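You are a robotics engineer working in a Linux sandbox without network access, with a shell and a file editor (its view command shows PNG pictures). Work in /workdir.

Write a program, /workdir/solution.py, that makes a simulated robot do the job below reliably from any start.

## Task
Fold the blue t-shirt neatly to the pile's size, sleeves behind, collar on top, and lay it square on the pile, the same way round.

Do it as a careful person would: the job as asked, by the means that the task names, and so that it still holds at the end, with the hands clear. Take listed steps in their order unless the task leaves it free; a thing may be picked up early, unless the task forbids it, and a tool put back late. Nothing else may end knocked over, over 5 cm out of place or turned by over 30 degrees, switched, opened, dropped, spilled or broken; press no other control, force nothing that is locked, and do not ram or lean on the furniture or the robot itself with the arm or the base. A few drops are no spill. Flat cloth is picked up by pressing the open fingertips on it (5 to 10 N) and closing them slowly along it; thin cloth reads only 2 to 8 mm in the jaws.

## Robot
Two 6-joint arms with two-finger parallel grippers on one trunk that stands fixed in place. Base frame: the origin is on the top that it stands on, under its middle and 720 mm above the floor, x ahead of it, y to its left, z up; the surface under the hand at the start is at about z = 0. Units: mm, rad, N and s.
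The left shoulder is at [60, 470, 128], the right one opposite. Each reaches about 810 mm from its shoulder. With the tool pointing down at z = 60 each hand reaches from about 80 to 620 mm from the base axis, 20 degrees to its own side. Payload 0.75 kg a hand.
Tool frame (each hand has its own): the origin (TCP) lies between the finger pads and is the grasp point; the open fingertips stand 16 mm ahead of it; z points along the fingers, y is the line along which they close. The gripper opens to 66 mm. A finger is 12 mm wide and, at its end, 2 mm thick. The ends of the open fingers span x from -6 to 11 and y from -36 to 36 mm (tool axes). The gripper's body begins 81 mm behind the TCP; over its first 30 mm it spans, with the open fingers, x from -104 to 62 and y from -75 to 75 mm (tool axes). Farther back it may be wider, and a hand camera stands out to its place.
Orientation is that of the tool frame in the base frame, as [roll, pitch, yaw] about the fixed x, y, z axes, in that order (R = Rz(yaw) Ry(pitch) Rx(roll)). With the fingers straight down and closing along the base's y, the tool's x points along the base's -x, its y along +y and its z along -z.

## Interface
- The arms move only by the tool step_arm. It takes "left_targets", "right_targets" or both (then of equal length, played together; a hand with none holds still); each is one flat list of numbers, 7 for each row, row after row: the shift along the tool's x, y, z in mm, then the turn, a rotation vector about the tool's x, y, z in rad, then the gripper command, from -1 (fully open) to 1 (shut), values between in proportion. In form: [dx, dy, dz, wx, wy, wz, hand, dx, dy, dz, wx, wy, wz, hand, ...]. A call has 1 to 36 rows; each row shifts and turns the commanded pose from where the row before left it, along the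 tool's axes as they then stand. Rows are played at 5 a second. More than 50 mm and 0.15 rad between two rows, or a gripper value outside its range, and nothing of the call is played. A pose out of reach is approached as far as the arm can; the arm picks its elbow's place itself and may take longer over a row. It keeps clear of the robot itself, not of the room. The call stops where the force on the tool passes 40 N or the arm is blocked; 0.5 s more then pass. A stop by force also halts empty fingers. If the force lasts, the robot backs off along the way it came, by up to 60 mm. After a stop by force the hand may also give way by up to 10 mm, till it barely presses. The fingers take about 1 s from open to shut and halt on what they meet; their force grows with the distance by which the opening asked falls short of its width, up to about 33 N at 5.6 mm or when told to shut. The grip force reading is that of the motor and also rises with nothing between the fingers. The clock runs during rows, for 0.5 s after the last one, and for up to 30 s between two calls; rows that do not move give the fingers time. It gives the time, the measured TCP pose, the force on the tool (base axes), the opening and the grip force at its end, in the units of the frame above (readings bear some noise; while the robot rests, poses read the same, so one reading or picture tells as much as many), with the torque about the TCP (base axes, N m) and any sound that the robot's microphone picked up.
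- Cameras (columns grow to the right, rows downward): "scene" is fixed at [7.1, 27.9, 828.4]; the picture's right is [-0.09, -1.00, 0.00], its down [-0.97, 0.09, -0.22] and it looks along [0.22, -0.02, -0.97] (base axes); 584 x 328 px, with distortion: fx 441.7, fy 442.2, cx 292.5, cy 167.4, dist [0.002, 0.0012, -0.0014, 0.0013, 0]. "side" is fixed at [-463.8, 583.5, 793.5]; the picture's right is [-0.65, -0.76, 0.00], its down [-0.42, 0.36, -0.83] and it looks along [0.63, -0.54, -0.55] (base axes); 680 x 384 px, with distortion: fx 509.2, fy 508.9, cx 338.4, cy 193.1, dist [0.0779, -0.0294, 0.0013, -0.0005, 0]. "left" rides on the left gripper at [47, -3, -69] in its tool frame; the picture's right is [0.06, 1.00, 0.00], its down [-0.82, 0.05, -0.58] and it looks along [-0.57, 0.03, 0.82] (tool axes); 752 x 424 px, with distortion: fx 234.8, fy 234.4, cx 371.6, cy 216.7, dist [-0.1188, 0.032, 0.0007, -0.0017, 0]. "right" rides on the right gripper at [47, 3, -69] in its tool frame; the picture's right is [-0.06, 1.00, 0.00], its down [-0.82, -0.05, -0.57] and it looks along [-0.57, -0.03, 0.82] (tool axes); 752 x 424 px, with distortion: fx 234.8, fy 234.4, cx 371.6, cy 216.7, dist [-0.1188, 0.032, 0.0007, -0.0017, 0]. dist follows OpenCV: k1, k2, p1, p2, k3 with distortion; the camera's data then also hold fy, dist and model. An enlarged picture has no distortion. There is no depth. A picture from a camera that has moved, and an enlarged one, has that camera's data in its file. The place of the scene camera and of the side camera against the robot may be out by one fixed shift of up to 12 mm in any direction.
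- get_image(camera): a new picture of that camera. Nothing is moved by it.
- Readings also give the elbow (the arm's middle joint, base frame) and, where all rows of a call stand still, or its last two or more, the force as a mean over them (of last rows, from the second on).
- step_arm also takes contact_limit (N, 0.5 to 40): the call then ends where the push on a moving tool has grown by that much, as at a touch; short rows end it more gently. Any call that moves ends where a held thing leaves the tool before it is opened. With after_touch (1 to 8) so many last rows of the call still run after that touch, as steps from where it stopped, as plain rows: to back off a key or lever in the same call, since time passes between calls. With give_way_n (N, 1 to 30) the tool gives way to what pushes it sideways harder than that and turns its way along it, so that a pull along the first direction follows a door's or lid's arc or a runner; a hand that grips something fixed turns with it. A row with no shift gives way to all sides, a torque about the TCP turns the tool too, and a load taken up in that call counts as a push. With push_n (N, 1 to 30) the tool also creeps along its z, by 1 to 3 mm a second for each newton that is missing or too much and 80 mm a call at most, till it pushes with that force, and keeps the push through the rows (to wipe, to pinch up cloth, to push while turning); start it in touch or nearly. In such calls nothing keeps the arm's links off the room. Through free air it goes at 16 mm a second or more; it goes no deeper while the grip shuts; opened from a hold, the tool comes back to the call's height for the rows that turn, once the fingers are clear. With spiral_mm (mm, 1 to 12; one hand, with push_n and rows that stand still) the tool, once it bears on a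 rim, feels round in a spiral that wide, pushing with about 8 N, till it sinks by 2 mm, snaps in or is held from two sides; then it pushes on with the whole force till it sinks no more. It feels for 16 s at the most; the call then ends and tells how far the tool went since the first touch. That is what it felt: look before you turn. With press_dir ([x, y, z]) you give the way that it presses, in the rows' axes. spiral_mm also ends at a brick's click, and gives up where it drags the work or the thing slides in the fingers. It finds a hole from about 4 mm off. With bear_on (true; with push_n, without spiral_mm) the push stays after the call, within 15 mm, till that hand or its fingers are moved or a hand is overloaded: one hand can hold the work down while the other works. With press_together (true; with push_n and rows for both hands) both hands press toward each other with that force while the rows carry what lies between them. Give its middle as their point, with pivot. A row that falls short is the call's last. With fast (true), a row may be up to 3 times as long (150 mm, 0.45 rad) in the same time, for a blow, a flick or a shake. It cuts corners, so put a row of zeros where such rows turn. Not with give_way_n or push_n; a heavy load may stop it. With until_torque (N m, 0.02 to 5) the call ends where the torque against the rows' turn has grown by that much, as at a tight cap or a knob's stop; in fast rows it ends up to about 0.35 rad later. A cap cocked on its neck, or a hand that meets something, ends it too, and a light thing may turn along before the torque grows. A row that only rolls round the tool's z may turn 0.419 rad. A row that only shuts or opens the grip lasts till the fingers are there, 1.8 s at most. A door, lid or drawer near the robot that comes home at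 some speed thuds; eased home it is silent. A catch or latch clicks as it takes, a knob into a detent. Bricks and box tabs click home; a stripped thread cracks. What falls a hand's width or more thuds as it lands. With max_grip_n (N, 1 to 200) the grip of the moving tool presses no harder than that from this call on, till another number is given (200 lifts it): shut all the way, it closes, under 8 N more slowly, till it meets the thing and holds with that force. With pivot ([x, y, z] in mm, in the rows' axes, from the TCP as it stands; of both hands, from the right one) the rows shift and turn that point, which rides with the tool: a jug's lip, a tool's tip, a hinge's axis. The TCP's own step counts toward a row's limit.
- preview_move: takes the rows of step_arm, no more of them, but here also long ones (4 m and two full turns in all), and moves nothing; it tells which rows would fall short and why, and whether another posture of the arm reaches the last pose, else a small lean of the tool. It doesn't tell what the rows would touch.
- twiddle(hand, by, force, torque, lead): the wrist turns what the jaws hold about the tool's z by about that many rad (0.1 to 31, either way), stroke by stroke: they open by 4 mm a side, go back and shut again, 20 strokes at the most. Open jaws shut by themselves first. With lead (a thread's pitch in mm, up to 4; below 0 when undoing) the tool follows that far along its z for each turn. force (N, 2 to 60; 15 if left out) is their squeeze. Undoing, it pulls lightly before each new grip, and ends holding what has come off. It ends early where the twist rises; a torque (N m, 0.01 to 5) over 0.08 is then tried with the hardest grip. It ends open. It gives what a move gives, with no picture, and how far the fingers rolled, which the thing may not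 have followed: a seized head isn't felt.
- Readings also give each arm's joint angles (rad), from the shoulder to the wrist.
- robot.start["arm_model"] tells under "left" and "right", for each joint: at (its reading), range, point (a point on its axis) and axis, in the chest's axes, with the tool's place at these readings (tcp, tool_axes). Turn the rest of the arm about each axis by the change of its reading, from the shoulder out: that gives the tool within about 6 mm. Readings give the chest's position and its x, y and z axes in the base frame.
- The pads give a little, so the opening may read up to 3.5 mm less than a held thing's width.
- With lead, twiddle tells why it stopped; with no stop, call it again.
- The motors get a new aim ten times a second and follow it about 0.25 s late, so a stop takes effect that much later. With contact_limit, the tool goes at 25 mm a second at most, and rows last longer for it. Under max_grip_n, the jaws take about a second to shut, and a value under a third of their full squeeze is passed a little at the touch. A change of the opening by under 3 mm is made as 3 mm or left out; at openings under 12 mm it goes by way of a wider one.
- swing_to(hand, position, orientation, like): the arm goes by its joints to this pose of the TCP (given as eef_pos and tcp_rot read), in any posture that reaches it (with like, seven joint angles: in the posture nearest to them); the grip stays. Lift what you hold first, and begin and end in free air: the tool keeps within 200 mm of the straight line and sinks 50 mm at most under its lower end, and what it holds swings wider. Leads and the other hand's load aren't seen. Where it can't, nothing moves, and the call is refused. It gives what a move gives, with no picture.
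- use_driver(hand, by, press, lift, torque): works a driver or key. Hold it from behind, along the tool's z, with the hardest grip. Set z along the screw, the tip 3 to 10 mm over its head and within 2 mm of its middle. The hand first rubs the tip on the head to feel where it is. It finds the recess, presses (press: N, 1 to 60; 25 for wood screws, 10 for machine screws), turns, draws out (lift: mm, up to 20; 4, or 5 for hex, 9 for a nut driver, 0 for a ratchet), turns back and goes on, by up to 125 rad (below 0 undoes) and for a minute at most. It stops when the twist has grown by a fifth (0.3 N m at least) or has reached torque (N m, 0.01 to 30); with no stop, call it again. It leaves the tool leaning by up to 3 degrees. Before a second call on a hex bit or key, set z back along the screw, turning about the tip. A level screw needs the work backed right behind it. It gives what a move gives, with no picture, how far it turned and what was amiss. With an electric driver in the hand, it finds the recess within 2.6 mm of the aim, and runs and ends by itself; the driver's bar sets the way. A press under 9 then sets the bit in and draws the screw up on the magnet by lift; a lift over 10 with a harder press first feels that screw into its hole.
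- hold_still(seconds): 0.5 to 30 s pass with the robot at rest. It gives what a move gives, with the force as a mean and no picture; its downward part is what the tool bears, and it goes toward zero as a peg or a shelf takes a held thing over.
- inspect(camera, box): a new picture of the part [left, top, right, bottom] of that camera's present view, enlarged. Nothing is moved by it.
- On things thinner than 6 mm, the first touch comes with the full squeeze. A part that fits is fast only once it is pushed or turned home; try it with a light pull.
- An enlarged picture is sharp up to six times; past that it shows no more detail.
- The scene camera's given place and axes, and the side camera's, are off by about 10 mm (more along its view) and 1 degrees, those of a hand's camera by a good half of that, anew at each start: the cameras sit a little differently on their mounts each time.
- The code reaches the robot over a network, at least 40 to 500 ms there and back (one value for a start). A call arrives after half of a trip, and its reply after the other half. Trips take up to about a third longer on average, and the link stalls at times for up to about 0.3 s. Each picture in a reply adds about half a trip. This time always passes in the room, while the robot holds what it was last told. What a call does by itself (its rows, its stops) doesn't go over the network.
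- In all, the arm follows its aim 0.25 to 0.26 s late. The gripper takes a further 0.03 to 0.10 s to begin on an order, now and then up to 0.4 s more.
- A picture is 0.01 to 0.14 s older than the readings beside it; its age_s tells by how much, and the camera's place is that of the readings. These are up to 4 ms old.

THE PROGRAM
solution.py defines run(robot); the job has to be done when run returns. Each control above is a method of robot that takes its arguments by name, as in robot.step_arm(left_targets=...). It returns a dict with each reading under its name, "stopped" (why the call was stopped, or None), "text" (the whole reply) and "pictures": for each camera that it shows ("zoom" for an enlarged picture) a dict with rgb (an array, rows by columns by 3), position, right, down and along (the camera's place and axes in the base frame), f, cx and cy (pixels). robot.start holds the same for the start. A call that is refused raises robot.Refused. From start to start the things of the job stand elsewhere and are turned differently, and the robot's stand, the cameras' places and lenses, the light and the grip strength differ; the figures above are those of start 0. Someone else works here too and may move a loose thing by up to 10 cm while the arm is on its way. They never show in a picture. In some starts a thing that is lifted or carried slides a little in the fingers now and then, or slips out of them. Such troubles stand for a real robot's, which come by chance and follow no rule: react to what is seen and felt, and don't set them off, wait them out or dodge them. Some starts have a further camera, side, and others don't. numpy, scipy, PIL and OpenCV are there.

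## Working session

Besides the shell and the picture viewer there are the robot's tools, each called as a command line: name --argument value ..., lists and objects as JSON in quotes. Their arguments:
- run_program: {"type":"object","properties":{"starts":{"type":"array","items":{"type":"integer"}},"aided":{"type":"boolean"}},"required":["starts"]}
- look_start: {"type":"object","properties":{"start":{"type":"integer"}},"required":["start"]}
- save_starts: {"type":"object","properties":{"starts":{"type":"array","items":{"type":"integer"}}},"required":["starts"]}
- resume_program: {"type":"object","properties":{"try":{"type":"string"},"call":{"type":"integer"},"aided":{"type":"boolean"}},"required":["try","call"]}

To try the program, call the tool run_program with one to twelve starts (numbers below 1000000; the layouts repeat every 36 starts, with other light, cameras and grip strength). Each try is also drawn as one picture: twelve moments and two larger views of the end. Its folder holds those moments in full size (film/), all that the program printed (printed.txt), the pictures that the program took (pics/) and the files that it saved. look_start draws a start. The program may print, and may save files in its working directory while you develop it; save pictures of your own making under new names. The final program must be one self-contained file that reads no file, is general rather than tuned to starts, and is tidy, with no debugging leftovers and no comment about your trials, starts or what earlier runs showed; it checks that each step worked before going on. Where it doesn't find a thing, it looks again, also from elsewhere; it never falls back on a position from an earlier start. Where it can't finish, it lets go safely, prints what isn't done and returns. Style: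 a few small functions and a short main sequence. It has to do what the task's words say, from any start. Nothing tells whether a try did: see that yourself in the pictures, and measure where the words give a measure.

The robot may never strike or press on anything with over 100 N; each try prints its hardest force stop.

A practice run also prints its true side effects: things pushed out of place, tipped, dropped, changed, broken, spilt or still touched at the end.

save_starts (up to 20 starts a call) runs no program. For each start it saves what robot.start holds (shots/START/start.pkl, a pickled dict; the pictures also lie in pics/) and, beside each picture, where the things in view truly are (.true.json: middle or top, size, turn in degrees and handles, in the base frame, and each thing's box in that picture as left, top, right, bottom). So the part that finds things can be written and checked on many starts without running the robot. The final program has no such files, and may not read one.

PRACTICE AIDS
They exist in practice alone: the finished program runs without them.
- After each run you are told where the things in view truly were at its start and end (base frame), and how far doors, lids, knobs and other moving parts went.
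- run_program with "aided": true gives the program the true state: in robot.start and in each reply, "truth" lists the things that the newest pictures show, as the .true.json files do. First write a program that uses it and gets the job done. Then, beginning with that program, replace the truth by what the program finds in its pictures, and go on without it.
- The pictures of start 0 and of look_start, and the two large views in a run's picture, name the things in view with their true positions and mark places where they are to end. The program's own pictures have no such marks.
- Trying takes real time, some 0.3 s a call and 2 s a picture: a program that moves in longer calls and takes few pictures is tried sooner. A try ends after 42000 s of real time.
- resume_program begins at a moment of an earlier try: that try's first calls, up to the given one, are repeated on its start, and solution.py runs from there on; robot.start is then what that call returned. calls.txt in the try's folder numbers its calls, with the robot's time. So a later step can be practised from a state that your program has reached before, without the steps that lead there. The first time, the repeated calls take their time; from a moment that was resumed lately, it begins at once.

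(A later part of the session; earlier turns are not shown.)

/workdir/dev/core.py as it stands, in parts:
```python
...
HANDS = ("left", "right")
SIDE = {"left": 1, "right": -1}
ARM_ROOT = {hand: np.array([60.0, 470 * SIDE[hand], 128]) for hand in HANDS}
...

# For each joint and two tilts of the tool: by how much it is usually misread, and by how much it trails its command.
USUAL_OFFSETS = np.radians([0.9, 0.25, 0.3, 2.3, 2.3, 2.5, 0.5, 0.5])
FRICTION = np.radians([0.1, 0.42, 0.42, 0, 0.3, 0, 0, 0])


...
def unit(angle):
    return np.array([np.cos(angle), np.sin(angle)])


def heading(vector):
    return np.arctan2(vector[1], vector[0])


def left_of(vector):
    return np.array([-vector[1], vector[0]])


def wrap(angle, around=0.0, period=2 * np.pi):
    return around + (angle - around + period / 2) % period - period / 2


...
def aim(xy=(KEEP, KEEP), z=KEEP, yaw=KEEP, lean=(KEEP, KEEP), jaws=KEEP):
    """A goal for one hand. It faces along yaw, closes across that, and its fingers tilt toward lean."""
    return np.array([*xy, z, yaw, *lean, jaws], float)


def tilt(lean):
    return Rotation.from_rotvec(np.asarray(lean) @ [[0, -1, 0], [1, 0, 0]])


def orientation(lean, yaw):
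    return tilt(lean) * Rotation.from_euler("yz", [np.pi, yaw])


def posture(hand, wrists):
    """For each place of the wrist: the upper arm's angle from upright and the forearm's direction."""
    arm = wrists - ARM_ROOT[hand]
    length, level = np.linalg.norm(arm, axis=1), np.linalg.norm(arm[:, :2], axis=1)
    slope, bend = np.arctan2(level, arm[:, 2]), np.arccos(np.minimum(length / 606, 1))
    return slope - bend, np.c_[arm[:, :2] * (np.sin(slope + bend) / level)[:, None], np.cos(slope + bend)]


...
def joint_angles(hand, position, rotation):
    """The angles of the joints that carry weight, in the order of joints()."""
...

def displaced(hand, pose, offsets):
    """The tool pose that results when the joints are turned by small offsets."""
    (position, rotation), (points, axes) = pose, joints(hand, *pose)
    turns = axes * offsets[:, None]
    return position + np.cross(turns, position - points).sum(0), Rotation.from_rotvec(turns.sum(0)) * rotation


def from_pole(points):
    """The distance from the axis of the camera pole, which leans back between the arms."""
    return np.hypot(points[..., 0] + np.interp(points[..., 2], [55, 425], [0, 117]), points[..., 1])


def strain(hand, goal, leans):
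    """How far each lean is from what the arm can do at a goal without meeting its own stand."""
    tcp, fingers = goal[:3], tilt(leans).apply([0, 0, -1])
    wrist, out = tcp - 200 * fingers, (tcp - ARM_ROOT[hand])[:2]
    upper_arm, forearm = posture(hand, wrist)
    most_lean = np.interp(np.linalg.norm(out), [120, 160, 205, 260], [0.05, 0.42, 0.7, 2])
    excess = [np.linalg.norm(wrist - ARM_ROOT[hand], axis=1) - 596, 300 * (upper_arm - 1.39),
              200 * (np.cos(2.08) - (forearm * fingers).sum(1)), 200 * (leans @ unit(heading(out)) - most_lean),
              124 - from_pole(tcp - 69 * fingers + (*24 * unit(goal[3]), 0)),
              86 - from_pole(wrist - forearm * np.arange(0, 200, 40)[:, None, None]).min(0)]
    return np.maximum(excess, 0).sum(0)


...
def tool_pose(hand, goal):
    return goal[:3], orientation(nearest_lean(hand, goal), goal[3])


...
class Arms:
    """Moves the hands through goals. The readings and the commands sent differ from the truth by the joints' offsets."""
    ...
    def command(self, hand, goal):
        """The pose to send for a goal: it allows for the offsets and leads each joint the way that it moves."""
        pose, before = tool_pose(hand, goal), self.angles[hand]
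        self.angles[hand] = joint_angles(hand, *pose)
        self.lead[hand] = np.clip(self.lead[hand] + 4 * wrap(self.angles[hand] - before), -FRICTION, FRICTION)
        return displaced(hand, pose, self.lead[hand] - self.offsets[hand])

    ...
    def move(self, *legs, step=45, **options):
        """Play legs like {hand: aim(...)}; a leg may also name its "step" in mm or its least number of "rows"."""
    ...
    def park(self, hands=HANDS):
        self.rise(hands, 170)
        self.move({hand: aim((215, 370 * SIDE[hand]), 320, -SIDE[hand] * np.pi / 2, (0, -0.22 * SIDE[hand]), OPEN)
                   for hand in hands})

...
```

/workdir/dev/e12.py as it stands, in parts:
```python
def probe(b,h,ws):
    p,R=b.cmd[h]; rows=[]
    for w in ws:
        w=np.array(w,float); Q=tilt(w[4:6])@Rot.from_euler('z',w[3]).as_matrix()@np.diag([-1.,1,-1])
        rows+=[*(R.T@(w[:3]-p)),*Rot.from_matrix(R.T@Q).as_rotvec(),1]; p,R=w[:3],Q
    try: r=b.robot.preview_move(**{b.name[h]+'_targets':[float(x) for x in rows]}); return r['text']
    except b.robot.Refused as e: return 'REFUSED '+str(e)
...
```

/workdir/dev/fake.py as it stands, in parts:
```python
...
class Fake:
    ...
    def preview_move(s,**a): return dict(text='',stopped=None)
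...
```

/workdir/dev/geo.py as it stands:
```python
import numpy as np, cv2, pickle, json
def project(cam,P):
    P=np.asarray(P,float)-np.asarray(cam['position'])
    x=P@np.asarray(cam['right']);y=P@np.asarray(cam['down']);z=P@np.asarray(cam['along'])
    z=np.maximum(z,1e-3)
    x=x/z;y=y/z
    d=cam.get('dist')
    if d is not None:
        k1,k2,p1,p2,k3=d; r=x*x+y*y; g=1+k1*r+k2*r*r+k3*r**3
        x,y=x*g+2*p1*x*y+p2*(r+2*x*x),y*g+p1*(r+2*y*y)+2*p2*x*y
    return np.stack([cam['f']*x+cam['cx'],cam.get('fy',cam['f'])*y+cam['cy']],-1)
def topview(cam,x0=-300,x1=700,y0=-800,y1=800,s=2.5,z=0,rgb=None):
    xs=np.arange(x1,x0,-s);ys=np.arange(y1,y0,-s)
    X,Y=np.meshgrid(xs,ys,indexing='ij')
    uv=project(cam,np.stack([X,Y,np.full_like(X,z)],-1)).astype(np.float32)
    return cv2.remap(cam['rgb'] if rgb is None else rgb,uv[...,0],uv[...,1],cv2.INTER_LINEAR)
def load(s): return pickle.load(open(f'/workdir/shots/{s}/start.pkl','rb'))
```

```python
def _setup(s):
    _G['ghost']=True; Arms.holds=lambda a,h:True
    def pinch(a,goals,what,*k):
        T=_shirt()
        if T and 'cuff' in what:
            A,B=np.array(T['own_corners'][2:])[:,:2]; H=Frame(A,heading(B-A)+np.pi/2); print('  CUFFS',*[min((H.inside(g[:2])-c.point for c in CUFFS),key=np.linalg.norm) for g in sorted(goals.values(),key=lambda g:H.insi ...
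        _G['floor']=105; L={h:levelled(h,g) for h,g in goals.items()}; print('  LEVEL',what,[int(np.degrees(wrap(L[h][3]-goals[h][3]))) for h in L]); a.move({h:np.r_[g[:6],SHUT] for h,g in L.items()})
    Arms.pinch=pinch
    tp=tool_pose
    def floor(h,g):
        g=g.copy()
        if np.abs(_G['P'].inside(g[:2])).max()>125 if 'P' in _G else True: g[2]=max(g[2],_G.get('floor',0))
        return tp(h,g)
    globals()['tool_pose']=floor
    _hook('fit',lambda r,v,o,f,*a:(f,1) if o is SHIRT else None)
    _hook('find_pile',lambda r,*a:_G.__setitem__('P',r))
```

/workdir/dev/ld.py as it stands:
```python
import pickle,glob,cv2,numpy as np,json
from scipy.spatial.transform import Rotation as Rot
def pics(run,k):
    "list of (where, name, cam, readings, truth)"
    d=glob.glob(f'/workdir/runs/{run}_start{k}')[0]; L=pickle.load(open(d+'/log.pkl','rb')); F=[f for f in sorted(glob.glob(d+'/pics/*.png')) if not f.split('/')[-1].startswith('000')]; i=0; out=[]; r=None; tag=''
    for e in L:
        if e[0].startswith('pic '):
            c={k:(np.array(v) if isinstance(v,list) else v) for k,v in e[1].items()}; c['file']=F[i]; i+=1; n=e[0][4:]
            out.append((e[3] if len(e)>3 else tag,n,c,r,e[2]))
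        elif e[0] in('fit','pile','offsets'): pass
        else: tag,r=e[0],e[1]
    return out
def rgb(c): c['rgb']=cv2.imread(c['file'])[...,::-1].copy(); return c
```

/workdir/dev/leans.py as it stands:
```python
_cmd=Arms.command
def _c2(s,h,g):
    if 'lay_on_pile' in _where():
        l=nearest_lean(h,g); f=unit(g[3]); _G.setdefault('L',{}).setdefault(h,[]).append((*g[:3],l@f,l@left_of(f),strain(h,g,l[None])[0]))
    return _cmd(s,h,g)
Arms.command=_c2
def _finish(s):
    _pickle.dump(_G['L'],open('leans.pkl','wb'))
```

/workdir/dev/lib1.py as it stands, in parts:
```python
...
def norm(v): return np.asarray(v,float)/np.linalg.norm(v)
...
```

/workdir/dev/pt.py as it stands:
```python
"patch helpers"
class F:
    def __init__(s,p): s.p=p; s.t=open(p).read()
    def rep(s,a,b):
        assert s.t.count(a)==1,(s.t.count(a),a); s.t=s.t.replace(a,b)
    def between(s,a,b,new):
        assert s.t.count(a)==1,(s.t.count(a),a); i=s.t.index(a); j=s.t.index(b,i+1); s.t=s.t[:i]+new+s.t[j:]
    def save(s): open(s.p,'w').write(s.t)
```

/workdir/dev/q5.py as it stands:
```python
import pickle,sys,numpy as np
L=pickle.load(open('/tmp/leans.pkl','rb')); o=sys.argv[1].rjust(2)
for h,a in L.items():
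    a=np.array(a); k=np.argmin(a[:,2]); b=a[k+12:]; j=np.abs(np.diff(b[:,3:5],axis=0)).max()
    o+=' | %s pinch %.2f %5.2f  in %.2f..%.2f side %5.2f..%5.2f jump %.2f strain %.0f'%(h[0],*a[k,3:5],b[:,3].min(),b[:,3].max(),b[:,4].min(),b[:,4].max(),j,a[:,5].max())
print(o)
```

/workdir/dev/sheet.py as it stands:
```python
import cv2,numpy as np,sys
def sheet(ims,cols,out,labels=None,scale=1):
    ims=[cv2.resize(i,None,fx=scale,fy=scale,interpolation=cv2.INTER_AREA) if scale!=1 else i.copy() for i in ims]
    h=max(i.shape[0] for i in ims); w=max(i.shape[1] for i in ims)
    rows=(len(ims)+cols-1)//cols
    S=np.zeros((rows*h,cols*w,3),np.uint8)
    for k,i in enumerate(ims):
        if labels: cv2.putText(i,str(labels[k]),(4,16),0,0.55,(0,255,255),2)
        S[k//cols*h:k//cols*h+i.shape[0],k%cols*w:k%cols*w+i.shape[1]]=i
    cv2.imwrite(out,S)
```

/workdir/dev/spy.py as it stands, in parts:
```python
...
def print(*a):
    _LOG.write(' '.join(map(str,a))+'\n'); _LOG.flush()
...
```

```bash
cd /workdir/dev; cat > er.py <<'E'
"er.py RUN tag: pose - goal at the ends of calls"
from off import *
run,tag=sys.argv[1:3]; A=[]
for d in sorted(glob.glob(f'/workdir/runs/{run}_*'),key=lambda d:int(d.split('start')[-1])):
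    L=pickle.load(open(d+'/log.pkl','rb')); O=[e[1] for e in L if e[0]=='offsets'][0]; o={h:'' for h in HANDS}
    for e in L:
        if e[0]==tag:
            for h in HANDS:
                x=displaced(h,(np.array(e[1][h+'_eef_pos']),Rotation.from_euler('xyz',e[1][h+'_tcp_rot'])),O[h])[0]-e[2][h][:3]; o[h]+='[%3.0f%3.0f%4.0f]'%tuple(x); A.append(x)
    print(d.split('start')[-1].rjust(2),'L',o['left'],' R',o['right'])
print(np.std(A,0),np.mean(A,0))
E
python3 er.py 024 lay_on_pile; python3 er.py 022 lay_on_pile | tail -1; grep -B9 -A3 "Not done" ../runs/024_start25/log.txt | cut -c1-200
```

```text
 3 L [ -2 -2  24][ -3 -1   1][ -2 -1   1][ -1 -2 -10][ -4 -2  -7][ -3  1   1][ -2  3   1][ -0  4  -0]  R [ -2  1  22][ -2 -2   3][ -1 -1  -1][ -1 -2   0][ -1  0   1][ -0  2   2][ -0  1  -2][  1  1  -1]
 5 L [ -1 -4  22][ -3  3  16][ -2  3   3][ -1  3  -1][ -2  3  -2][ -3  4   2][ -3  2  -0][ -2  1  -2]  R [  2  6  21][ -1  1  13][ -3  3 -26][ -3  3   5][  0  3   3][  1  2   3][  1 -0   2][ -1 -0   3]
10 L [  1 -2  27][ -1  3   5][ -1  3   0][ -0  3  -2][ -1  3  -0][ -3  2  -0][ -2  1   1][ -2  0  -2]  R [  0  2  24][ -7 -1  10][ -7  1 -14][ -3  0   1][ -1 -1  -3][  1 -5  19][ -1 -2  -2][ -1 -1  -0]
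11 L [ -0 -3  20][ -3  3   8][ -3  2   2][ -4  1   1][ -4 -1   2][ -3 -0  -0][ -4  0   0][ -5 -1  -1]  R [ -2  5  23][ -4 -3   6][ -2 -1   2][ -1 -2   0][  1 -2  -1][  3 -3   1][  3 -2  -0][  1 -1  -0]
12 L [ -8 -6  22][ -3 -1  -1][ -0  1   3][ -0  1  -1][ -2 -0  -9][ -3  1   1][ -0  3  -0][  1  3   2]  R [ -5 -1  26][ -1 -3   2][ -3 -2  -0][ -2 -1  -0][ -3 -1   1][ -0 -0  -1][ -2  1  -2][  1  0   0]
18 L [ -2 -2  15][ -1  4  12][ -1  4  -1][  0  3   1][ -0  4   1][  0  3  -3][ -2  0   0][ -2 -0  -0]  R [  1  1  24][ -3  2  -5][ -2 -0   4][ -1 -1  -0][ -0 -1  -1][ -2 -1  -0][ -0 -1  -1][ -1 -0   0]
23 L [  0 -2  25][ -2 -2   4][ -0 -1   0][ -0 -1 -14][ -1 -2   2][ -1 -0   1][ -1  1   9][  0  1  -1]  R [ -2  4  23][ -1 -5   9][ -1 -5   0][ -2 -3   1][ -0 -3   0][  3 -1  -3][  4  0  -1][  4  0  -0]
24 L [ -1 -4  26][ -5 -2  -1][ -3  0   4][ -0 -2 -14][ -3 -1   3][ -3  2   2][ -2  4   8][  1  4  -1]  R [ -1  1  21][ -0 -3   5][  0 -4   2][ -0 -3   1][ -1 -2  -1][  1 -1   2][  2 -1  -4][  3 -0  -0]
25 L [  0 -4  26][ -4  1   5][ -1  1   1][ -1  1  -0][ -3  2  -1][ -1  2  -1][  1  1  -1][  1  1   3]  R [ -2  1  25][ -0 -2   1][  1  0  -1][  0  1   0][ -0  1   2][ -1  1  -0][  0  2   1][  5  6   4]
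28 L [  1 -1  20][ -2  3   8][ -3  3  -0][ -1  2  -1][ -1  3   0][ -2  1  -1][ -2  1   1][ -1 -0  -1]  R [ -3  1  23][ -6  0 -10][ -4 -0   1][ -4  0   6][ -0  1  -8][ -0 -1  -4][ -0 -1  15][ -3 -0  -0]
30 L [ -2 -2  15][ -1  1  12][ -0  1  -2][ -1  0  -2][ -2  1  -2][ -3 -1   1][ -3 -1  -2][ -4 -2  -2]  R [ -1  3  25][ -1 -2   3][ -0 -1  -4][  3 -0   2][  6  1 -14][  5 -2   5][  6 -3  12][  4 -2  -1]
33 L [  2  0  20][  1  3   6][  2  2   1][  1  3  -2][ -0  2  -0][ -2  1  -1][ -2  1  -0][ -3  1  -1]  R [ -3  4  22][ -2 -1  -7][ -2 -2   1][ -2 -1 -13][ -0 -1   2][  2 -2   6][  3 -2   2][  2 -2   4]
[2.1 2.2 8.9] [-1.   0.2  3.2]
[4.  3.2 8.2] [ -1.3  -1.2 -12.5]
97 lay_on_pile wall 1 clock 146.1 
    l cmd [  89. -231.   77.] off [-0.3  1.6  1.2] rot [ 0.2 -1.1 -0.2] tilt 44 cross -7 F [1.3, 23.4, -0.9] w 0.0 gf 26
    r cmd [ 148. -342.   78.] off [1.  3.  2.2] rot [ 0.8 -0.2 -0. ] tilt 35 cross -3 F [8.7, 3.3, 0.2] w 0.0 gf 26
98 lay_on_pile wall 1 clock 147.4 
    l cmd [  73. -242.   67.] off [0.1 0.7 3.2] rot [ 0.2 -1.2  0.1] tilt 46 cross -14 F [-0.4, -3.1, 3.0] w 0.0 gf 26
    r cmd [ 132. -353.   65.] off [5.7 6.1 4.7] rot [ 1.5 -0.7 -0.2] tilt 36 cross -3 F [7.6, 2.9, 0.0] w 0.0 gf 26
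99 lay_on_pile.let_go wall 1 clock 148.3 
    l cmd [  58. -251.  136.] off [ 14.9   9.9 -66. ] rot [ 3.5 -0.3  0.3] tilt 46 cross -14 F [-0.4, 3.5, 4.2] w 29.9 gf 0
    r cmd [ 123. -360.  129.] off [ 16.2  14.8 -59.5] rot [ 9.5 -3.9 -2.7] tilt 36 cross -4 F [7.3, 4.2, 1.0] w 29.0 gf 0
Not done: an arm fell short of its goal
100 park.rise wall 1 clock 149.6 
    l cmd [  72. -242.  177.] off [  0.1   0.6 -26.8] rot [2.2 0.  0.2] tilt 47 cross -15 F [0.0, -4.9, -6.0] w 29.9 gf 0
    r cmd [ 141. -345.  169.] off [-2.6 -1.7 -5.9] rot [-0.9  1.   0.2] tilt 35 cross -3 F [0.5, 1.1, -7.0] w 29.9 gf 0
```

```bash
cd /workdir/dev; head -c 900 ../runs/024_start23/calls.txt; cat > q6.py <<'E'
import glob,re,pickle,numpy as np,cv2
from core import *
rows=[]
for d in sorted(glob.glob('../runs/02[012]_*')+glob.glob('../runs/018_*')):
    if not glob.glob(d+'/log.pkl'): continue
    L=[e for e in pickle.load(open(d+'/log.pkl','rb')) if len(e)==3 and isinstance(e[1],dict) and 'left_eef_pos' in e[1]]; i=-1; ghost='018' in d
    for l in open(d+'/log.txt'):
        if re.match(r'\d+ \S+ wall',l): i+=1; tag=l.split()[1]
        if 'press_and' in l: break
        m=re.match(r'\s+([lr]) cmd \[(.*?)\] off \[(.*?)\] rot \[(.*?)\]',l)
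        if m:
            h='left' if m.group(1)=='l' else 'right'; c,o,r=(np.array(m.group(j).split(),float) for j in(2,3,4)); rd=L[i][1]
            p=np.array(rd[h+'_eef_pos']); R=Rotation.from_euler('xyz',rd[h+'_tcp_rot']); Rc=Rotation.from_rotvec(-np.radians(r))*R
            a=joint_angles(h,p,R); b=joint_angles(h,p-o,Rc); w=p-200*R.apply([0,0,1]); rad=np.linalg.norm((w-ARM_ROOT[h])[:2])
            if np.linalg.norm(w-ARM_ROOT[h])<590: rows.append((rad,300*np.sin(a[1]+a[2]),*np.degrees(a-b)[[0,1,2,4]],int(d.split('start')[1])))
R=np.array(rows); img=np.full((800,1500,3),255,np.uint8)
for k,(xi,yi) in enumerate([(0,3),(0,4),(0,5)]):
    for g in(-1,0,1): cv2.line(img,(k*500,400-g*200),(k*500+490,400-g*200),(200,200,200))
    for r in R: cv2.circle(img,(int(k*500+r[xi]*.8),int(400-200*r[yi])),2,tuple(int(x) for x in np.random.default_rng(int(r[6])).integers(0,220,3)),-1)
cv2.imwrite('../view/a.png',img); print(len(R))
E
python3 q6.py
```

```text
1 3.4 s step_arm
2 3.5 s get_image
3 4.1 s get_image
4 4.6 s get_image
5 5.2 s get_image
6 7.4 s step_arm
7 7.6 s get_image
8 8.8 s step_arm
9 9.0 s get_image
10 12.8 s step_arm
11 13.0 s get_image
12 16.8 s step_arm
13 17.0 s get_image
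14 20.8 s step_arm
15 21.0 s get_image
16 22.6 s step_arm
17 22.7 s get_image
18 26.5 s step_arm
19 30.4 s step_arm
20 30.6 s get_image
21 34.2 s step_arm
22 34.4 s get_image
23 36.0 s step_arm
24 36.1 s get_image
25 39.4 s step_arm
26 39.5 s get_image
27 41.1 s step_arm
28 41.3 s get_image
29 45.1 s step_arm
30 45.9 s get_image
31 48.5 s step_arm
32 48.6 s get_image
33 49.8 s step_arm
34 49.9 s get_image
35 50.9 s step_arm
36 51.1 s get_image
37 53.7 s step_arm
38 53.9 s get_image
39 55.1 s step_arm
40 55.4 s get_image
41 56.5 s step_arm
42 56.6 s get_image
43 58.4 s step_arm
44 61.6 s step_arm
45 64.1 s step_arm
46 66.8 s step_arm
47 69.5 s step_arm
48 1677
```

View /workdir/view/a.png

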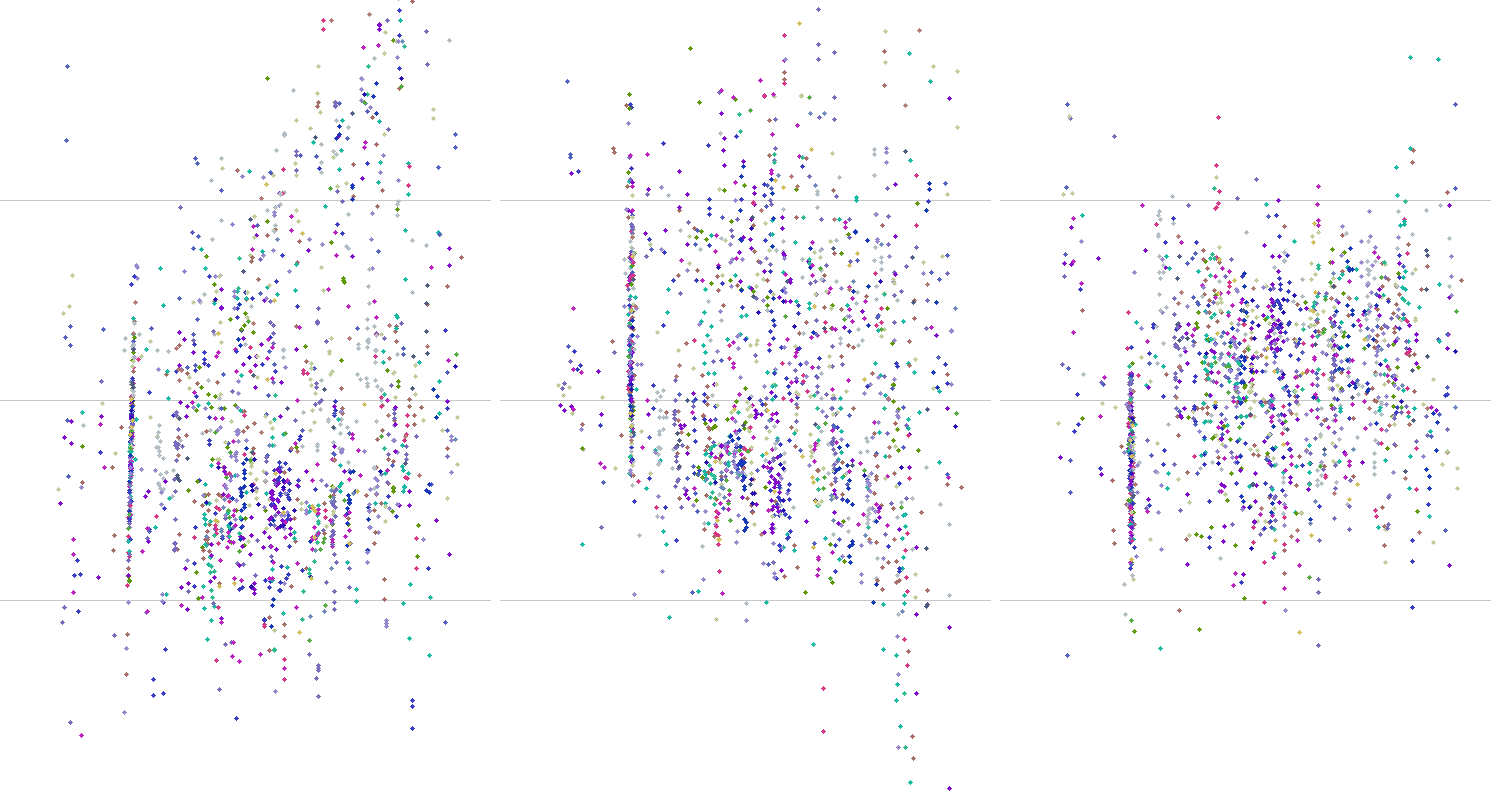

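```bash
cd /workdir/dev; cat > probe2.py <<'E'
import pickle,time
def run(robot):
    arms=Arms(robot); arms.park(); h='right'; arms.move({h:aim((170,-200),200,np.pi/2,(0,.3),30)})
    rng=np.random.default_rng(int(abs(sum(robot.start['left_eef_pos']))*10)); out=[]; t0=time.time()
    while len(out)<500 and time.time()-t0<300:
        o=unit(rng.uniform(.4,2.5)); tcp=np.r_[ARM_ROOT[h][:2]+o*rng.uniform(95,215),rng.choice([69,69,90,130,220,260,290])]; yaw=np.pi/2+rng.uniform(-.65,.65); lean=unit(yaw)*rng.uniform(0,.85)+left_of(unit(yaw))*rng.uniform(-.4,.4)
        f=tilt(lean).apply([0,0,-1]); w=tcp-200*f; up,fore=posture(h,w[None])
        if fore[0]@f<np.cos(2.08) or (w-ARM_ROOT[h])[:2]@o<15: continue
        R=orientation(lean,yaw); p0,R0=arms.sent[h]; mid=tcp+(*o*130,10); rows=[*R0.inv().apply(mid-p0),*(R0.inv()*R).as_rotvec(),0,*R.inv().apply(tcp-mid),0,0,0,0]
        out.append((tcp,yaw,lean,robot.preview_move(right_targets=[float(x) for x in rows])['text']))
    pickle.dump(out,open('probe.pkl','wb')); print(len(out))
E
cat core.py probe2.py > ../solution.py; grep WARN ../runs/024_start25/log.txt
```

```text
WARN spread/basel:-46 lay_on_pile/baser:-17 lay_on_pile.let_go/baser:-18 park.rise/baser:-10 park/baser:-10
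```

run_program --starts '[0,1,2,3,6,7]' --aided true

```text
start 0: the program ran to its end; ended at 50 s after 502 calls; force stops 0; side effects: none; picture: runs/025_start0/film.png
truly, at the start (base frame, mm): blue t-shirt middle [229.0, 65.0, 25.0], its own corners (two of the hem, then the upper outer ends) [[196.0, 89.0, 2.0], [222.0, 31.0, 39.0], [220.0, -44.0, 18.0], [208.0, 180.0, 1.0]], the middle of its top edge [329.0, -20.0, 5.0], 23% lying open; folded t-shirt middle [280.0, -223.0, 31.0], turned -78.0 degrees; folded t-shirt middle [290.0, -211.0, 10.0], turned -81.0 degrees
truly, at the end (base frame, mm): blue t-shirt middle [229.0, 65.0, 25.0], its own corners (two of the hem, then the upper outer ends) [[196.0, 89.0, 2.0], [222.0, 31.0, 39.0], [220.0, -44.0, 18.0], [208.0, 180.0, 1.0]], the middle of its top edge [329.0, -20.0, 5.0], 23% lying open; folded t-shirt middle [280.0, -223.0, 31.0], turned -78.0 degrees; folded t-shirt middle [290.0, -211.0, 10.0], turned -81.0 degrees
500

start 1: the program ran to its end; ended at 77 s after 502 calls; force stops 0; side effects: none; picture: runs/025_start1/film.png
truly, at the start (base frame, mm): blue t-shirt middle [262.0, 71.0, 25.0], its own corners (two of the hem, then the upper outer ends) [[223.0, 80.0, 2.0], [270.0, 37.0, 39.0], [299.0, -32.0, 18.0], [197.0, 168.0, 1.0]], the middle of its top edge [388.0, 35.0, 5.0], 22% lying open; folded t-shirt middle [222.0, -250.0, 31.0], turned -65.0 degrees; folded t-shirt middle [229.0, -244.0, 10.0], turned -68.0 degrees
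truly, at the end (base frame, mm): blue t-shirt middle [262.0, 71.0, 25.0], its own corners (two of the hem, then the upper outer ends) [[223.0, 80.0, 2.0], [270.0, 37.0, 39.0], [299.0, -32.0, 18.0], [197.0, 168.0, 1.0]], the middle of its top edge [388.0, 35.0, 5.0], 22% lying open; folded t-shirt middle [222.0, -250.0, 31.0], turned -65.0 degrees; folded t-shirt middle [229.0, -244.0, 10.0], turned -68.0 degrees
500

start 2: the program ran to its end; ended at 240 s after 502 calls; force stops 0; side effects: none; picture: runs/025_start2/film.png
truly, at the start (base frame, mm): blue t-shirt middle [245.0, 20.0, 25.0], its own corners (two of the hem, then the upper outer ends) [[205.0, 24.0, 2.0], [257.0, -13.0, 39.0], [294.0, -79.0, 18.0], [169.0, 108.0, 1.0]], the middle of its top edge [375.0, -3.0, 5.0], 22% lying open; folded t-shirt middle [219.0, -260.0, 31.0], turned -80.0 degrees; folded t-shirt middle [230.0, -248.0, 10.0], turned -83.0 degrees
truly, at the end (base frame, mm): blue t-shirt middle [245.0, 20.0, 25.0], its own corners (two of the hem, then the upper outer ends) [[205.0, 24.0, 2.0], [257.0, -13.0, 39.0], [294.0, -79.0, 18.0], [169.0, 108.0, 1.0]], the middle of its top edge [375.0, -3.0, 5.0], 22% lying open; folded t-shirt middle [219.0, -260.0, 31.0], turned -80.0 degrees; folded t-shirt middle [230.0, -248.0, 10.0], turned -83.0 degrees
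500

start 3: the program ran to its end; ended at 116 s after 502 calls; force stops 0; side effects: none; picture: runs/025_start3/film.png
truly, at the start (base frame, mm): blue t-shirt middle [216.0, 14.0, 25.0], its own corners (two of the hem, then the upper outer ends) [[185.0, 40.0, 2.0], [207.0, -20.0, 39.0], [200.0, -94.0, 18.0], [203.0, 130.0, 1.0]], the middle of its top edge [310.0, -77.0, 5.0], 22% lying open; folded t-shirt middle [188.0, -274.0, 31.0], turned -100.0 degrees; folded t-shirt middle [198.0, -277.0, 10.0], turned -103.0 degrees
truly, at the end (base frame, mm): blue t-shirt middle [216.0, 14.0, 25.0], its own corners (two of the hem, then the upper outer ends) [[185.0, 40.0, 2.0], [207.0, -20.0, 39.0], [200.0, -94.0, 18.0], [203.0, 130.0, 1.0]], the middle of its top edge [310.0, -77.0, 5.0], 22% lying open; folded t-shirt middle [188.0, -274.0, 31.0], turned -100.0 degrees; folded t-shirt middle [198.0, -277.0, 10.0], turned -103.0 degrees
500

start 6: the program ran to its end; ended at 64 s after 502 calls; force stops 0; side effects: none; picture: runs/025_start6/film.png
truly, at the start (base frame, mm): blue t-shirt middle [249.0, 71.0, 25.0], its own corners (two of the hem, then the upper outer ends) [[211.0, 84.0, 2.0], [254.0, 37.0, 38.0], [274.0, -36.0, 18.0], [193.0, 174.0, 1.0]], the middle of its top edge [371.0, 23.0, 5.0], 23% lying open; folded t-shirt middle [192.0, -247.0, 31.0], turned -81.0 degrees; folded t-shirt middle [203.0, -236.0, 10.0], turned -84.0 degrees
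truly, at the end (base frame, mm): blue t-shirt middle [249.0, 71.0, 25.0], its own corners (two of the hem, then the upper outer ends) [[211.0, 84.0, 2.0], [254.0, 37.0, 38.0], [274.0, -36.0, 18.0], [193.0, 174.0, 1.0]], the middle of its top edge [371.0, 23.0, 5.0], 23% lying open; folded t-shirt middle [192.0, -247.0, 31.0], turned -81.0 degrees; folded t-shirt middle [203.0, -236.0, 10.0], turned -84.0 degrees
500

start 7: the program ran to its end; ended at 86 s after 502 calls; force stops 0; side effects: none; picture: runs/025_start7/film.png
truly, at the start (base frame, mm): blue t-shirt middle [247.0, 34.0, 25.0], its own corners (two of the hem, then the upper outer ends) [[206.0, 35.0, 2.0], [260.0, 2.0, 39.0], [302.0, -60.0, 18.0], [164.0, 117.0, 1.0]], the middle of its top edge [377.0, 22.0, 5.0], 22% lying open; folded t-shirt middle [250.0, -294.0, 31.0], turned -67.0 degrees; folded t-shirt middle [258.0, -287.0, 10.0], turned -69.0 degrees
truly, at the end (base frame, mm): blue t-shirt middle [247.0, 34.0, 25.0], its own corners (two of the hem, then the upper outer ends) [[206.0, 35.0, 2.0], [260.0, 2.0, 39.0], [302.0, -60.0, 18.0], [164.0, 117.0, 1.0]], the middle of its top edge [377.0, 22.0, 5.0], 22% lying open; folded t-shirt middle [250.0, -294.0, 31.0], turned -67.0 degrees; folded t-shirt middle [258.0, -287.0, 10.0], turned -69.0 degrees
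500
```

```bash
cd /workdir/dev; cat > q7.py <<'E'
import pickle,glob,collections,re,numpy as np
from core import *
from scipy.optimize import minimize
np.set_printoptions(suppress=True,precision=1,linewidth=200)
D=[]
for f in sorted(glob.glob('../runs/025_start*/probe.pkl')): D+=pickle.load(open(f,'rb'))
def why(t):
    m=re.search(r'short: (row [\d, ]+) \(row \d: ([^;]*)',t); return (m.group(1),m.group(2)[:32]) if m else 'ok'
print(collections.Counter(why(x[3]) for x in D).most_common())
X=[];Y=[]
for tcp,yaw,lean,t in D:
    k=why(t)
    if k=='ok' or k[0]=='row 2':
        R=orientation(lean,yaw); a=joint_angles('right',tcp,R); X.append(np.r_[tcp-ARM_ROOT['right'],R.as_matrix().ravel(),a]); Y.append('ok' if k=='ok' else k[1])
X=np.array(X); Y=np.array(Y); tcp,R,A=X[:,:3],X[:,3:12].reshape(-1,3,3),X[:,12:]; w=tcp-200*R[:,:,2]
for y in np.unique(Y): print(y,(Y==y).sum(),'upper',np.percentile(np.degrees(A[Y==y,1]),[0,10,90,100]),'elbow',np.percentile(np.degrees(A[Y==y,2]),[0,10,90,100]),'pitch',np.percentile(np.degrees(A[Y==y,4]),[0,10,90,100]),'wr',np.percentile(np.hypot(*w[Y==y,:2].T),[0,10,90,100]))
pickle.dump((tcp,R,A,w,Y),open('/tmp/base.pkl','wb'))
img=np.full((800,1500,3),255,np.uint8); cols=dict(zip(np.unique(Y),[(255,0,0),(255,0,255),(0,160,0),(0,0,255),(0,200,200),(0,0,0),(99,99,99)])); print(cols)
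for k,P in enumerate((w,tcp+R@[-24,0,-69],tcp+R@[0,0,-110])):
    for p,y in zip(P,Y): cv2.circle(img,(int(k*500+np.hypot(*p[:2])*1.5),int(700-p[2]*1.8)),2,cols[y],-1)
cv2.imwrite('../view/a.png',img)
E
python3 q7.py
```

```text
[('ok', 2385), (('row 2', "the arm would meet the robot's b"), 489), (('row 2', 'joint 1 at its end (1 is at the '), 116), (('row 1, 2', "the arm can't take that pose fro"), 4), (('row 1', "the arm can't take that pose fro"), 3), (('row 1, 2', 'joint 1 at its end (1 is at the '), 2), (('row 2', "the arm can't take that pose fro"), 1)]
joint 1 at its end (1 is at the  116 upper [-59.2 -47.1 -18.1  -0.1] elbow [106.4 111.7 149.6 155.9] pitch [ 64.1  79.3 115.4 119. ] wr [ 42.6  66.1 164.  214.8]
ok 2385 upper [-67.4 -48.1 -14.5  13.9] elbow [ 91.2 105.1 148.1 160.5] pitch [ 22.7  53.8 107.3 119.1] wr [ 17.4  65.3 199.  304.3]
the arm can't take that pose fro 1 upper [-58.6 -58.6 -58.6 -58.6] elbow [156.7 156.7 156.7 156.7] pitch [66.8 66.8 66.8 66.8] wr [41.4 41.4 41.4 41.4]
the arm would meet the robot's b 489 upper [-70.6 -56.  -16.1   1.3] elbow [131.8 142.6 157.4 165.1] pitch [11.5 56.3 83.2 99.8] wr [ 17.1  46.3 148.3 218.4]
{np.str_('joint 1 at its end (1 is at the '): (255, 0, 0), np.str_('ok'): (255, 0, 255), np.str_("the arm can't take that pose fro"): (0, 160, 0), np.str_("the arm would meet the robot's b"): (0, 0, 255)}
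```

View /workdir/view/a.png

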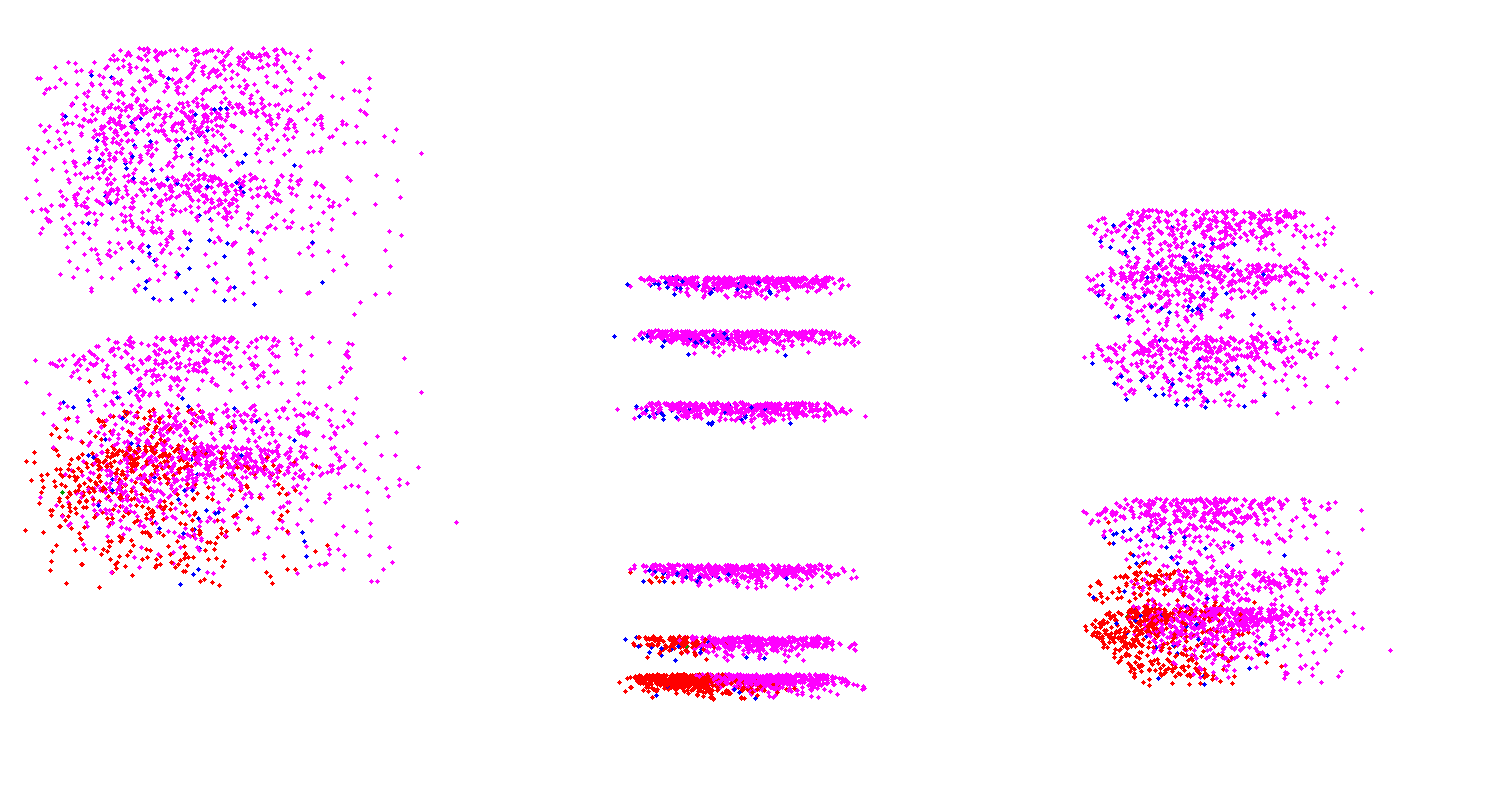

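```bash
cd /workdir/dev; cat > q8.py <<'E'
import pickle,numpy as np
from scipy.optimize import minimize
np.set_printoptions(suppress=True,precision=0,linewidth=200)
tcp,R,A,w,Y=pickle.load(open('/tmp/base.pkl','rb'))
J=np.char.startswith(Y,'joint'); H=np.degrees(A[:,0])%360; print('joint1 fails',np.percentile(H[J],[0,5,50,100]),'ok',np.percentile(H[Y=='ok'],[50,99,99.8,100]), np.sort(np.degrees(A[Y=='ok',0]))[[0,1,2,-3,-2,-1]])
k=~J; tcp,R,w,Y=tcp[k],R[k],w[k],Y[k]!='ok'
def dist(P,p): return np.sqrt(P[...,0]**2+P[...,1]**2+np.maximum(P[...,2]-p[0],0)**2)
def clear(q,K,parts=False):
    c=np.array([dist(tcp+R@s[:3],q)-s[3] for s in q[1:].reshape(K,4)])
    return c if parts else -2*np.log(np.exp(-np.clip(c,-200,200)/2).sum(0))
def loss(q,K): 
    c=clear(q,K); return np.logaddexp(0,np.where(Y,c,-c)/3).mean()
for init in ([[-24,0,-69,110]],[[-24,0,-69,110],[0,0,0,90]],[[-80,0,-100,70],[60,0,-90,70],[0,50,-90,70],[0,-50,-90,70]],[[-80,0,-100,70],[60,0,-90,70],[0,50,-90,70],[0,-50,-90,70],[0,0,0,70]]):
    K=len(init); q=np.r_[-20,np.ravel(init)]
    r=minimize(loss,q,args=(K,),method='BFGS',options=dict(maxiter=250)); q=r.x; c=clear(q,K)
    print('loss %.3f'%r.fun,'errs',((c<0)!=Y).sum(),'worst missed',np.sort(c[Y==1])[-8:],'worst false',np.sort(c[Y==0])[:8]); print(q[:1],q[1:].reshape(K,4).tolist().__repr__() and q[1:].reshape(K,4)); print(np.bincount(clear(q,K,True).argmin(0)[Y==1]))
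E
time python3 q8.py
```

```text
joint1 fails [176. 178. 187. 216.] ok [ 85. 358. 360. 360.] [-176.  -47.  -37.  176.  176.  177.]
loss 0.108 errs 112 worst missed [18. 18. 18. 18. 19. 24. 26. 37.] worst false [-20. -17. -11.  -9.  -9.  -8.  -8.  -8.]
[-98.] [[-54.  -6. -81. 213.]]
[490]
loss 0.108 errs 112 worst missed [18. 18. 18. 18. 19. 24. 26. 37.] worst false [-20. -17. -11.  -9.  -9.  -8.  -8.  -8.]
[-99.] [[-54.  -6. -81. 213.]
 [ -0.  -0.  -2.  89.]]
[490]
loss 0.086 errs 92 worst missed [16. 16. 17. 17. 19. 24. 33. 38.] worst false [-8. -7. -7. -7. -7. -7. -5. -5.]
[-98.] [[ -80.    0. -100.   70.]
 [ -40.   -1.  -43.  185.]
 [ -26.  -56.   25.  114.]
 [ -42.  -11. -128.  212.]]
[  0 367   9 114]
loss 0.086 errs 91 worst missed [15. 16. 16. 18. 19. 24. 33. 38.] worst false [-8. -7. -7. -7. -7. -6. -5. -5.]
[-98.] [[ -80.    0. -100.   70.]
 [ -39.   -0.  -43.  184.]
 [ -22.  -48.   14.  120.]
 [ -42.  -12. -128.  212.]
 [   0.    1.    0.   72.]]
[  0 364  13 113]
real	0m7.020s
user	0m6.936s
sys	0m0.049s
```

```bash
cd /workdir/dev; cat > /tmp/p.py <<'E'
from pt import F
f=F('core.py')
f.between("    tcp, fingers = goal[:3], tilt(leans)","    return np.maximum(excess","""    root, out = ARM_ROOT[hand], goal[:2] - ARM_ROOT[hand][:2]
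    wrist, body, bulge = (goal[:3] + tilt(leans).apply((*ahead * unit(goal[3]), up))
                          for ahead, up in ((0, 200), (24, 69), (54, 81)))
    (upper_arm, forearm), fingers = posture(hand, wrist), (goal[:3] - wrist) / 200
    most_lean = np.interp(np.linalg.norm(out), [120, 160, 205, 260], [0.05, 0.42, 0.7, 2])
    excess = [np.linalg.norm(wrist - root, axis=1) - 596, 300 * (upper_arm - 1.39),
              200 * (np.cos(2.08) - (forearm * fingers).sum(1)), 200 * (leans @ unit(heading(out)) - most_lean),
              226 - np.linalg.norm(bulge - (*root[:2], 30), axis=1), 124 - from_pole(body),
              86 - from_pole(wrist - forearm * np.arange(0, 200, 40)[:, None, None]).min(0)]
""")
f.rep("""# For each joint and two tilts of the tool: by how much it is usually misread, and by how much it trails its command.
""","""# By how much each joint and two tilts of the tool are usually misread.
""")
f.rep("FRICTION = np.radians([0.1, 0.42, 0.42, 0, 0.3, 0, 0, 0])\n","")
f.rep("def displaced(hand",'''def trailing(angles):
    """How far each joint trails its command, going back and going forth; the shoulder's way back is against the load."""
    reach = np.sin(angles[1]) + np.sin(angles[1] + angles[2])
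    return np.radians([[-0.1, -0.1 - 0.42 * reach ** 2, -0.7, 0, -0.4, 0, 0, 0], [0.1, 0.5, 0.3, 0, 0.2, 0, 0, 0]])


def displaced(hand''')
f.rep("""        pose, before = tool_pose(hand, goal), self.angles[hand]
        self.angles[hand] = joint_angles(hand, *pose)
        self.lead[hand] = np.clip(self.lead[hand] + 4 * wrap(self.angles[hand] - before), -FRICTION, FRICTION)
""","""        pose = tool_pose(hand, goal)
        angles = joint_angles(hand, *pose)
        self.lead[hand] = np.clip(self.lead[hand] + 4 * wrap(angles - self.angles[hand]), *trailing(angles))
        self.angles[hand] = angles
""")
f.save()
E
PYTHONPATH=. python3 /tmp/p.py; cat core.py spy.py ghost.py leans.py > ../solution.py
for k in 1 2 3 5 6 7 10 11 14 15 18 20 22 25 29 30 34 35; do python3 fake.py $k 2>/dev/null; grep -E "CRASH|Not done" -A8 /tmp/log.txt; python3 q5.py $k | sed 's/pinch//g;s/strain/s/g;s/side//g;s/jump/j/g'; done
```

```text
 1 | l  0.74 -0.00  in 0.80..0.94  -0.00.. 0.26 j 0.07 s 0 | r  0.42 -0.00  in 0.44..0.62  -0.00.. 0.25 j 0.14 s 0
 2 | l  0.74 -0.00  in 0.80..1.08  -0.00.. 0.31 j 0.07 s 0 | r  0.42  0.00  in 0.33..0.62  -0.00.. 0.24 j 0.13 s 0
 3 | l  0.74 -0.00  in 0.80..1.30  -0.00.. 0.73 j 0.25 s 0 | r  0.42 -0.00  in 0.25..0.62  -0.05.. 0.06 j 0.10 s 0
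 5 | l  0.47  0.00  in 0.13..0.62  -0.18.. 0.01 j 0.15 s 0 | r  0.74  0.00  in 0.74..0.94  -0.03.. 0.54 j 0.23 s 0
 6 | l  0.74 -0.00  in 0.81..0.98  -0.00.. 0.29 j 0.08 s 0 | r  0.42  0.00  in 0.30..0.62  -0.00.. 0.15 j 0.10 s 0
 7 | l  0.74 -0.00  in 0.79..1.09  -0.05.. 0.34 j 0.08 s 0 | r  0.42  0.00  in 0.44..0.62  -0.00.. 0.40 j 0.22 s 0
10 | l  0.42  0.00  in 0.16..0.62  -0.18.. 0.00 j 0.14 s 0 | r  0.74  0.00  in 0.77..0.95  -0.21.. 0.00 j 0.08 s 0
11 | l  0.42  0.00  in 0.47..0.62  -0.03.. 0.02 j 0.04 s 0 | r  0.74  0.00  in 0.79..1.05  -0.16.. 0.00 j 0.08 s 0
14 | l  0.74 -0.00  in 0.81..0.94  -0.15.. 0.29 j 0.08 s 0 | r  0.42  0.00  in 0.42..0.62  -0.00.. 0.14 j 0.08 s 0
15 | l  0.74 -0.00  in 0.84..1.18  -0.00.. 0.34 j 0.07 s 0 | r  0.42  0.00  in 0.35..0.62  -0.00.. 0.05 j 0.07 s 0
18 | l  0.46  0.00  in 0.48..0.64  -0.24.. 0.00 j 0.10 s 0 | r  0.74  0.00  in 0.70..1.09  -0.29.. 0.00 j 0.09 s 0
20 | l  0.42  0.00  in 0.38..0.62  -0.05.. 0.05 j 0.14 s 0 | r  0.74  0.00  in 0.80..1.21  -0.43.. 0.00 j 0.08 s 0
22 | l  0.74 -0.00  in 0.82..0.94  -0.02.. 0.29 j 0.06 s 0 | r  0.42  0.00  in 0.45..0.62  -0.00.. 0.08 j 0.06 s 0
25 | l  0.74 -0.00  in 0.75..0.94  -0.30.. 0.29 j 0.10 s 0 | r  0.42  0.00  in 0.38..0.62  -0.00.. 0.54 j 0.20 s 0
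29 | l  0.42 -0.00  in 0.47..0.62  -0.02.. 0.02 j 0.04 s 0 | r  0.74  0.00  in 0.79..1.13  -0.70.. 0.00 j 0.15 s 0
30 | l  0.42  0.00  in 0.36..0.62  -0.27.. 0.01 j 0.16 s 0 | r  0.74  0.00  in 0.77..1.27  -0.05.. 0.26 j 0.16 s 0
34 | l  0.74 -0.00  in 0.77..0.94  -0.00.. 0.20 j 0.06 s 0 | r  0.42  0.00  in 0.44..0.62  -0.00.. 0.00 j 0.02 s 0
35 | l  0.74 -0.00  in 0.80..0.94  -0.00.. 0.23 j 0.07 s 0 | r  0.42 -0.00  in 0.44..0.62  -0.00.. 0.13 j 0.13 s 0
```

```bash
cd /workdir/dev; cat > q9.py <<'E'
from off import *
import re
for d in sorted(glob.glob('/workdir/runs/02[0124]_*')):
    L=pickle.load(open(d+'/log.pkl','rb')); M=[e for e in L if e[0]=='lay_on_pile']
    if not M: continue
    e=M[-1]; T=open(d+'/log.txt').read(); blk=re.findall(r'\n\d+ lay_on_pile wall.*\n(.*\n.*)',T)[-1]
    for h in HANDS:
        p=np.array(e[1][h+'_eef_pos']); R=Rotation.from_euler('xyz',e[1][h+'_tcp_rot']); c=np.linalg.norm(p+R.apply([-54,-6*-SIDE[h],-81])-(*ARM_ROOT[h][:2],30))-213
        if c<16: print(d[-11:],h,'c %.0f'%c,'r %.0f z %.0f'%(np.linalg.norm((p-ARM_ROOT[h])[:2]),p[2]),re.search(h[0]+r' cmd.*?off (\[.*?\] rot \[.*?\])',blk).group(1),'SHORT' if 'Not done' in T else '')
E
python3 q9.py
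```

```text
/020_start1 right c -0 r 158 z 72 [ 3.3  4.  -5.5] rot [ 1.6 -1.3 -0.8] 
020_start17 right c -13 r 145 z 73 [ 4.5  2.6 -5.4] rot [ 1.2 -0.2 -0.2] 
/020_start2 right c 6 r 151 z 71 [ 3.3  4.2 -4.4] rot [ 1.3 -0.7 -0.4] 
/020_start7 right c -10 r 152 z 74 [ 0.6  3.8 -5.3] rot [ 1.4 -0.3 -0. ] 
/021_start1 right c 3 r 166 z 72 [ 3.4  2.9 -5.4] rot [ 1.7 -1.3 -0.7] 
021_start17 right c -6 r 156 z 73 [ 3.6  3.  -7.1] rot [ 1.   0.  -0.2] 
/021_start2 right c 7 r 156 z 72 [ 2.6  2.7 -7. ] rot [ 1.7 -0.6 -0.5] 
/021_start7 right c -10 r 155 z 75 [ 2.9  5.1 -5.3] rot [ 1.6 -0.7 -0.3] 
/022_start2 right c 6 r 156 z 74 [  2.2   0.9 -11.6] rot [ 1.4 -1.2 -0.7] 
/022_start3 right c 7 r 160 z 71 [ 2.4 -1.8 -9.2] rot [ 1.  -0.6 -0.4] 
/022_start7 right c -3 r 161 z 75 [  5.6   1.5 -11.2] rot [ 1.4 -1.  -0.2] 
024_start11 left c 15 r 181 z 69 [-3.7 -2.1  2.2] rot [-0.9 -0.4 -0.1] 
024_start24 right c 13 r 174 z 69 [2.6 1.  3.4] rot [ 0.9 -0.5 -0.6] 
024_start25 right c -13 r 146 z 69 [5.7 6.1 4.7] rot [ 1.5 -0.7 -0.2] SHORT
/024_start3 right c 9 r 157 z 70 [1.7 3.  3.1] rot [ 1.  -0.2 -0.5] 
```

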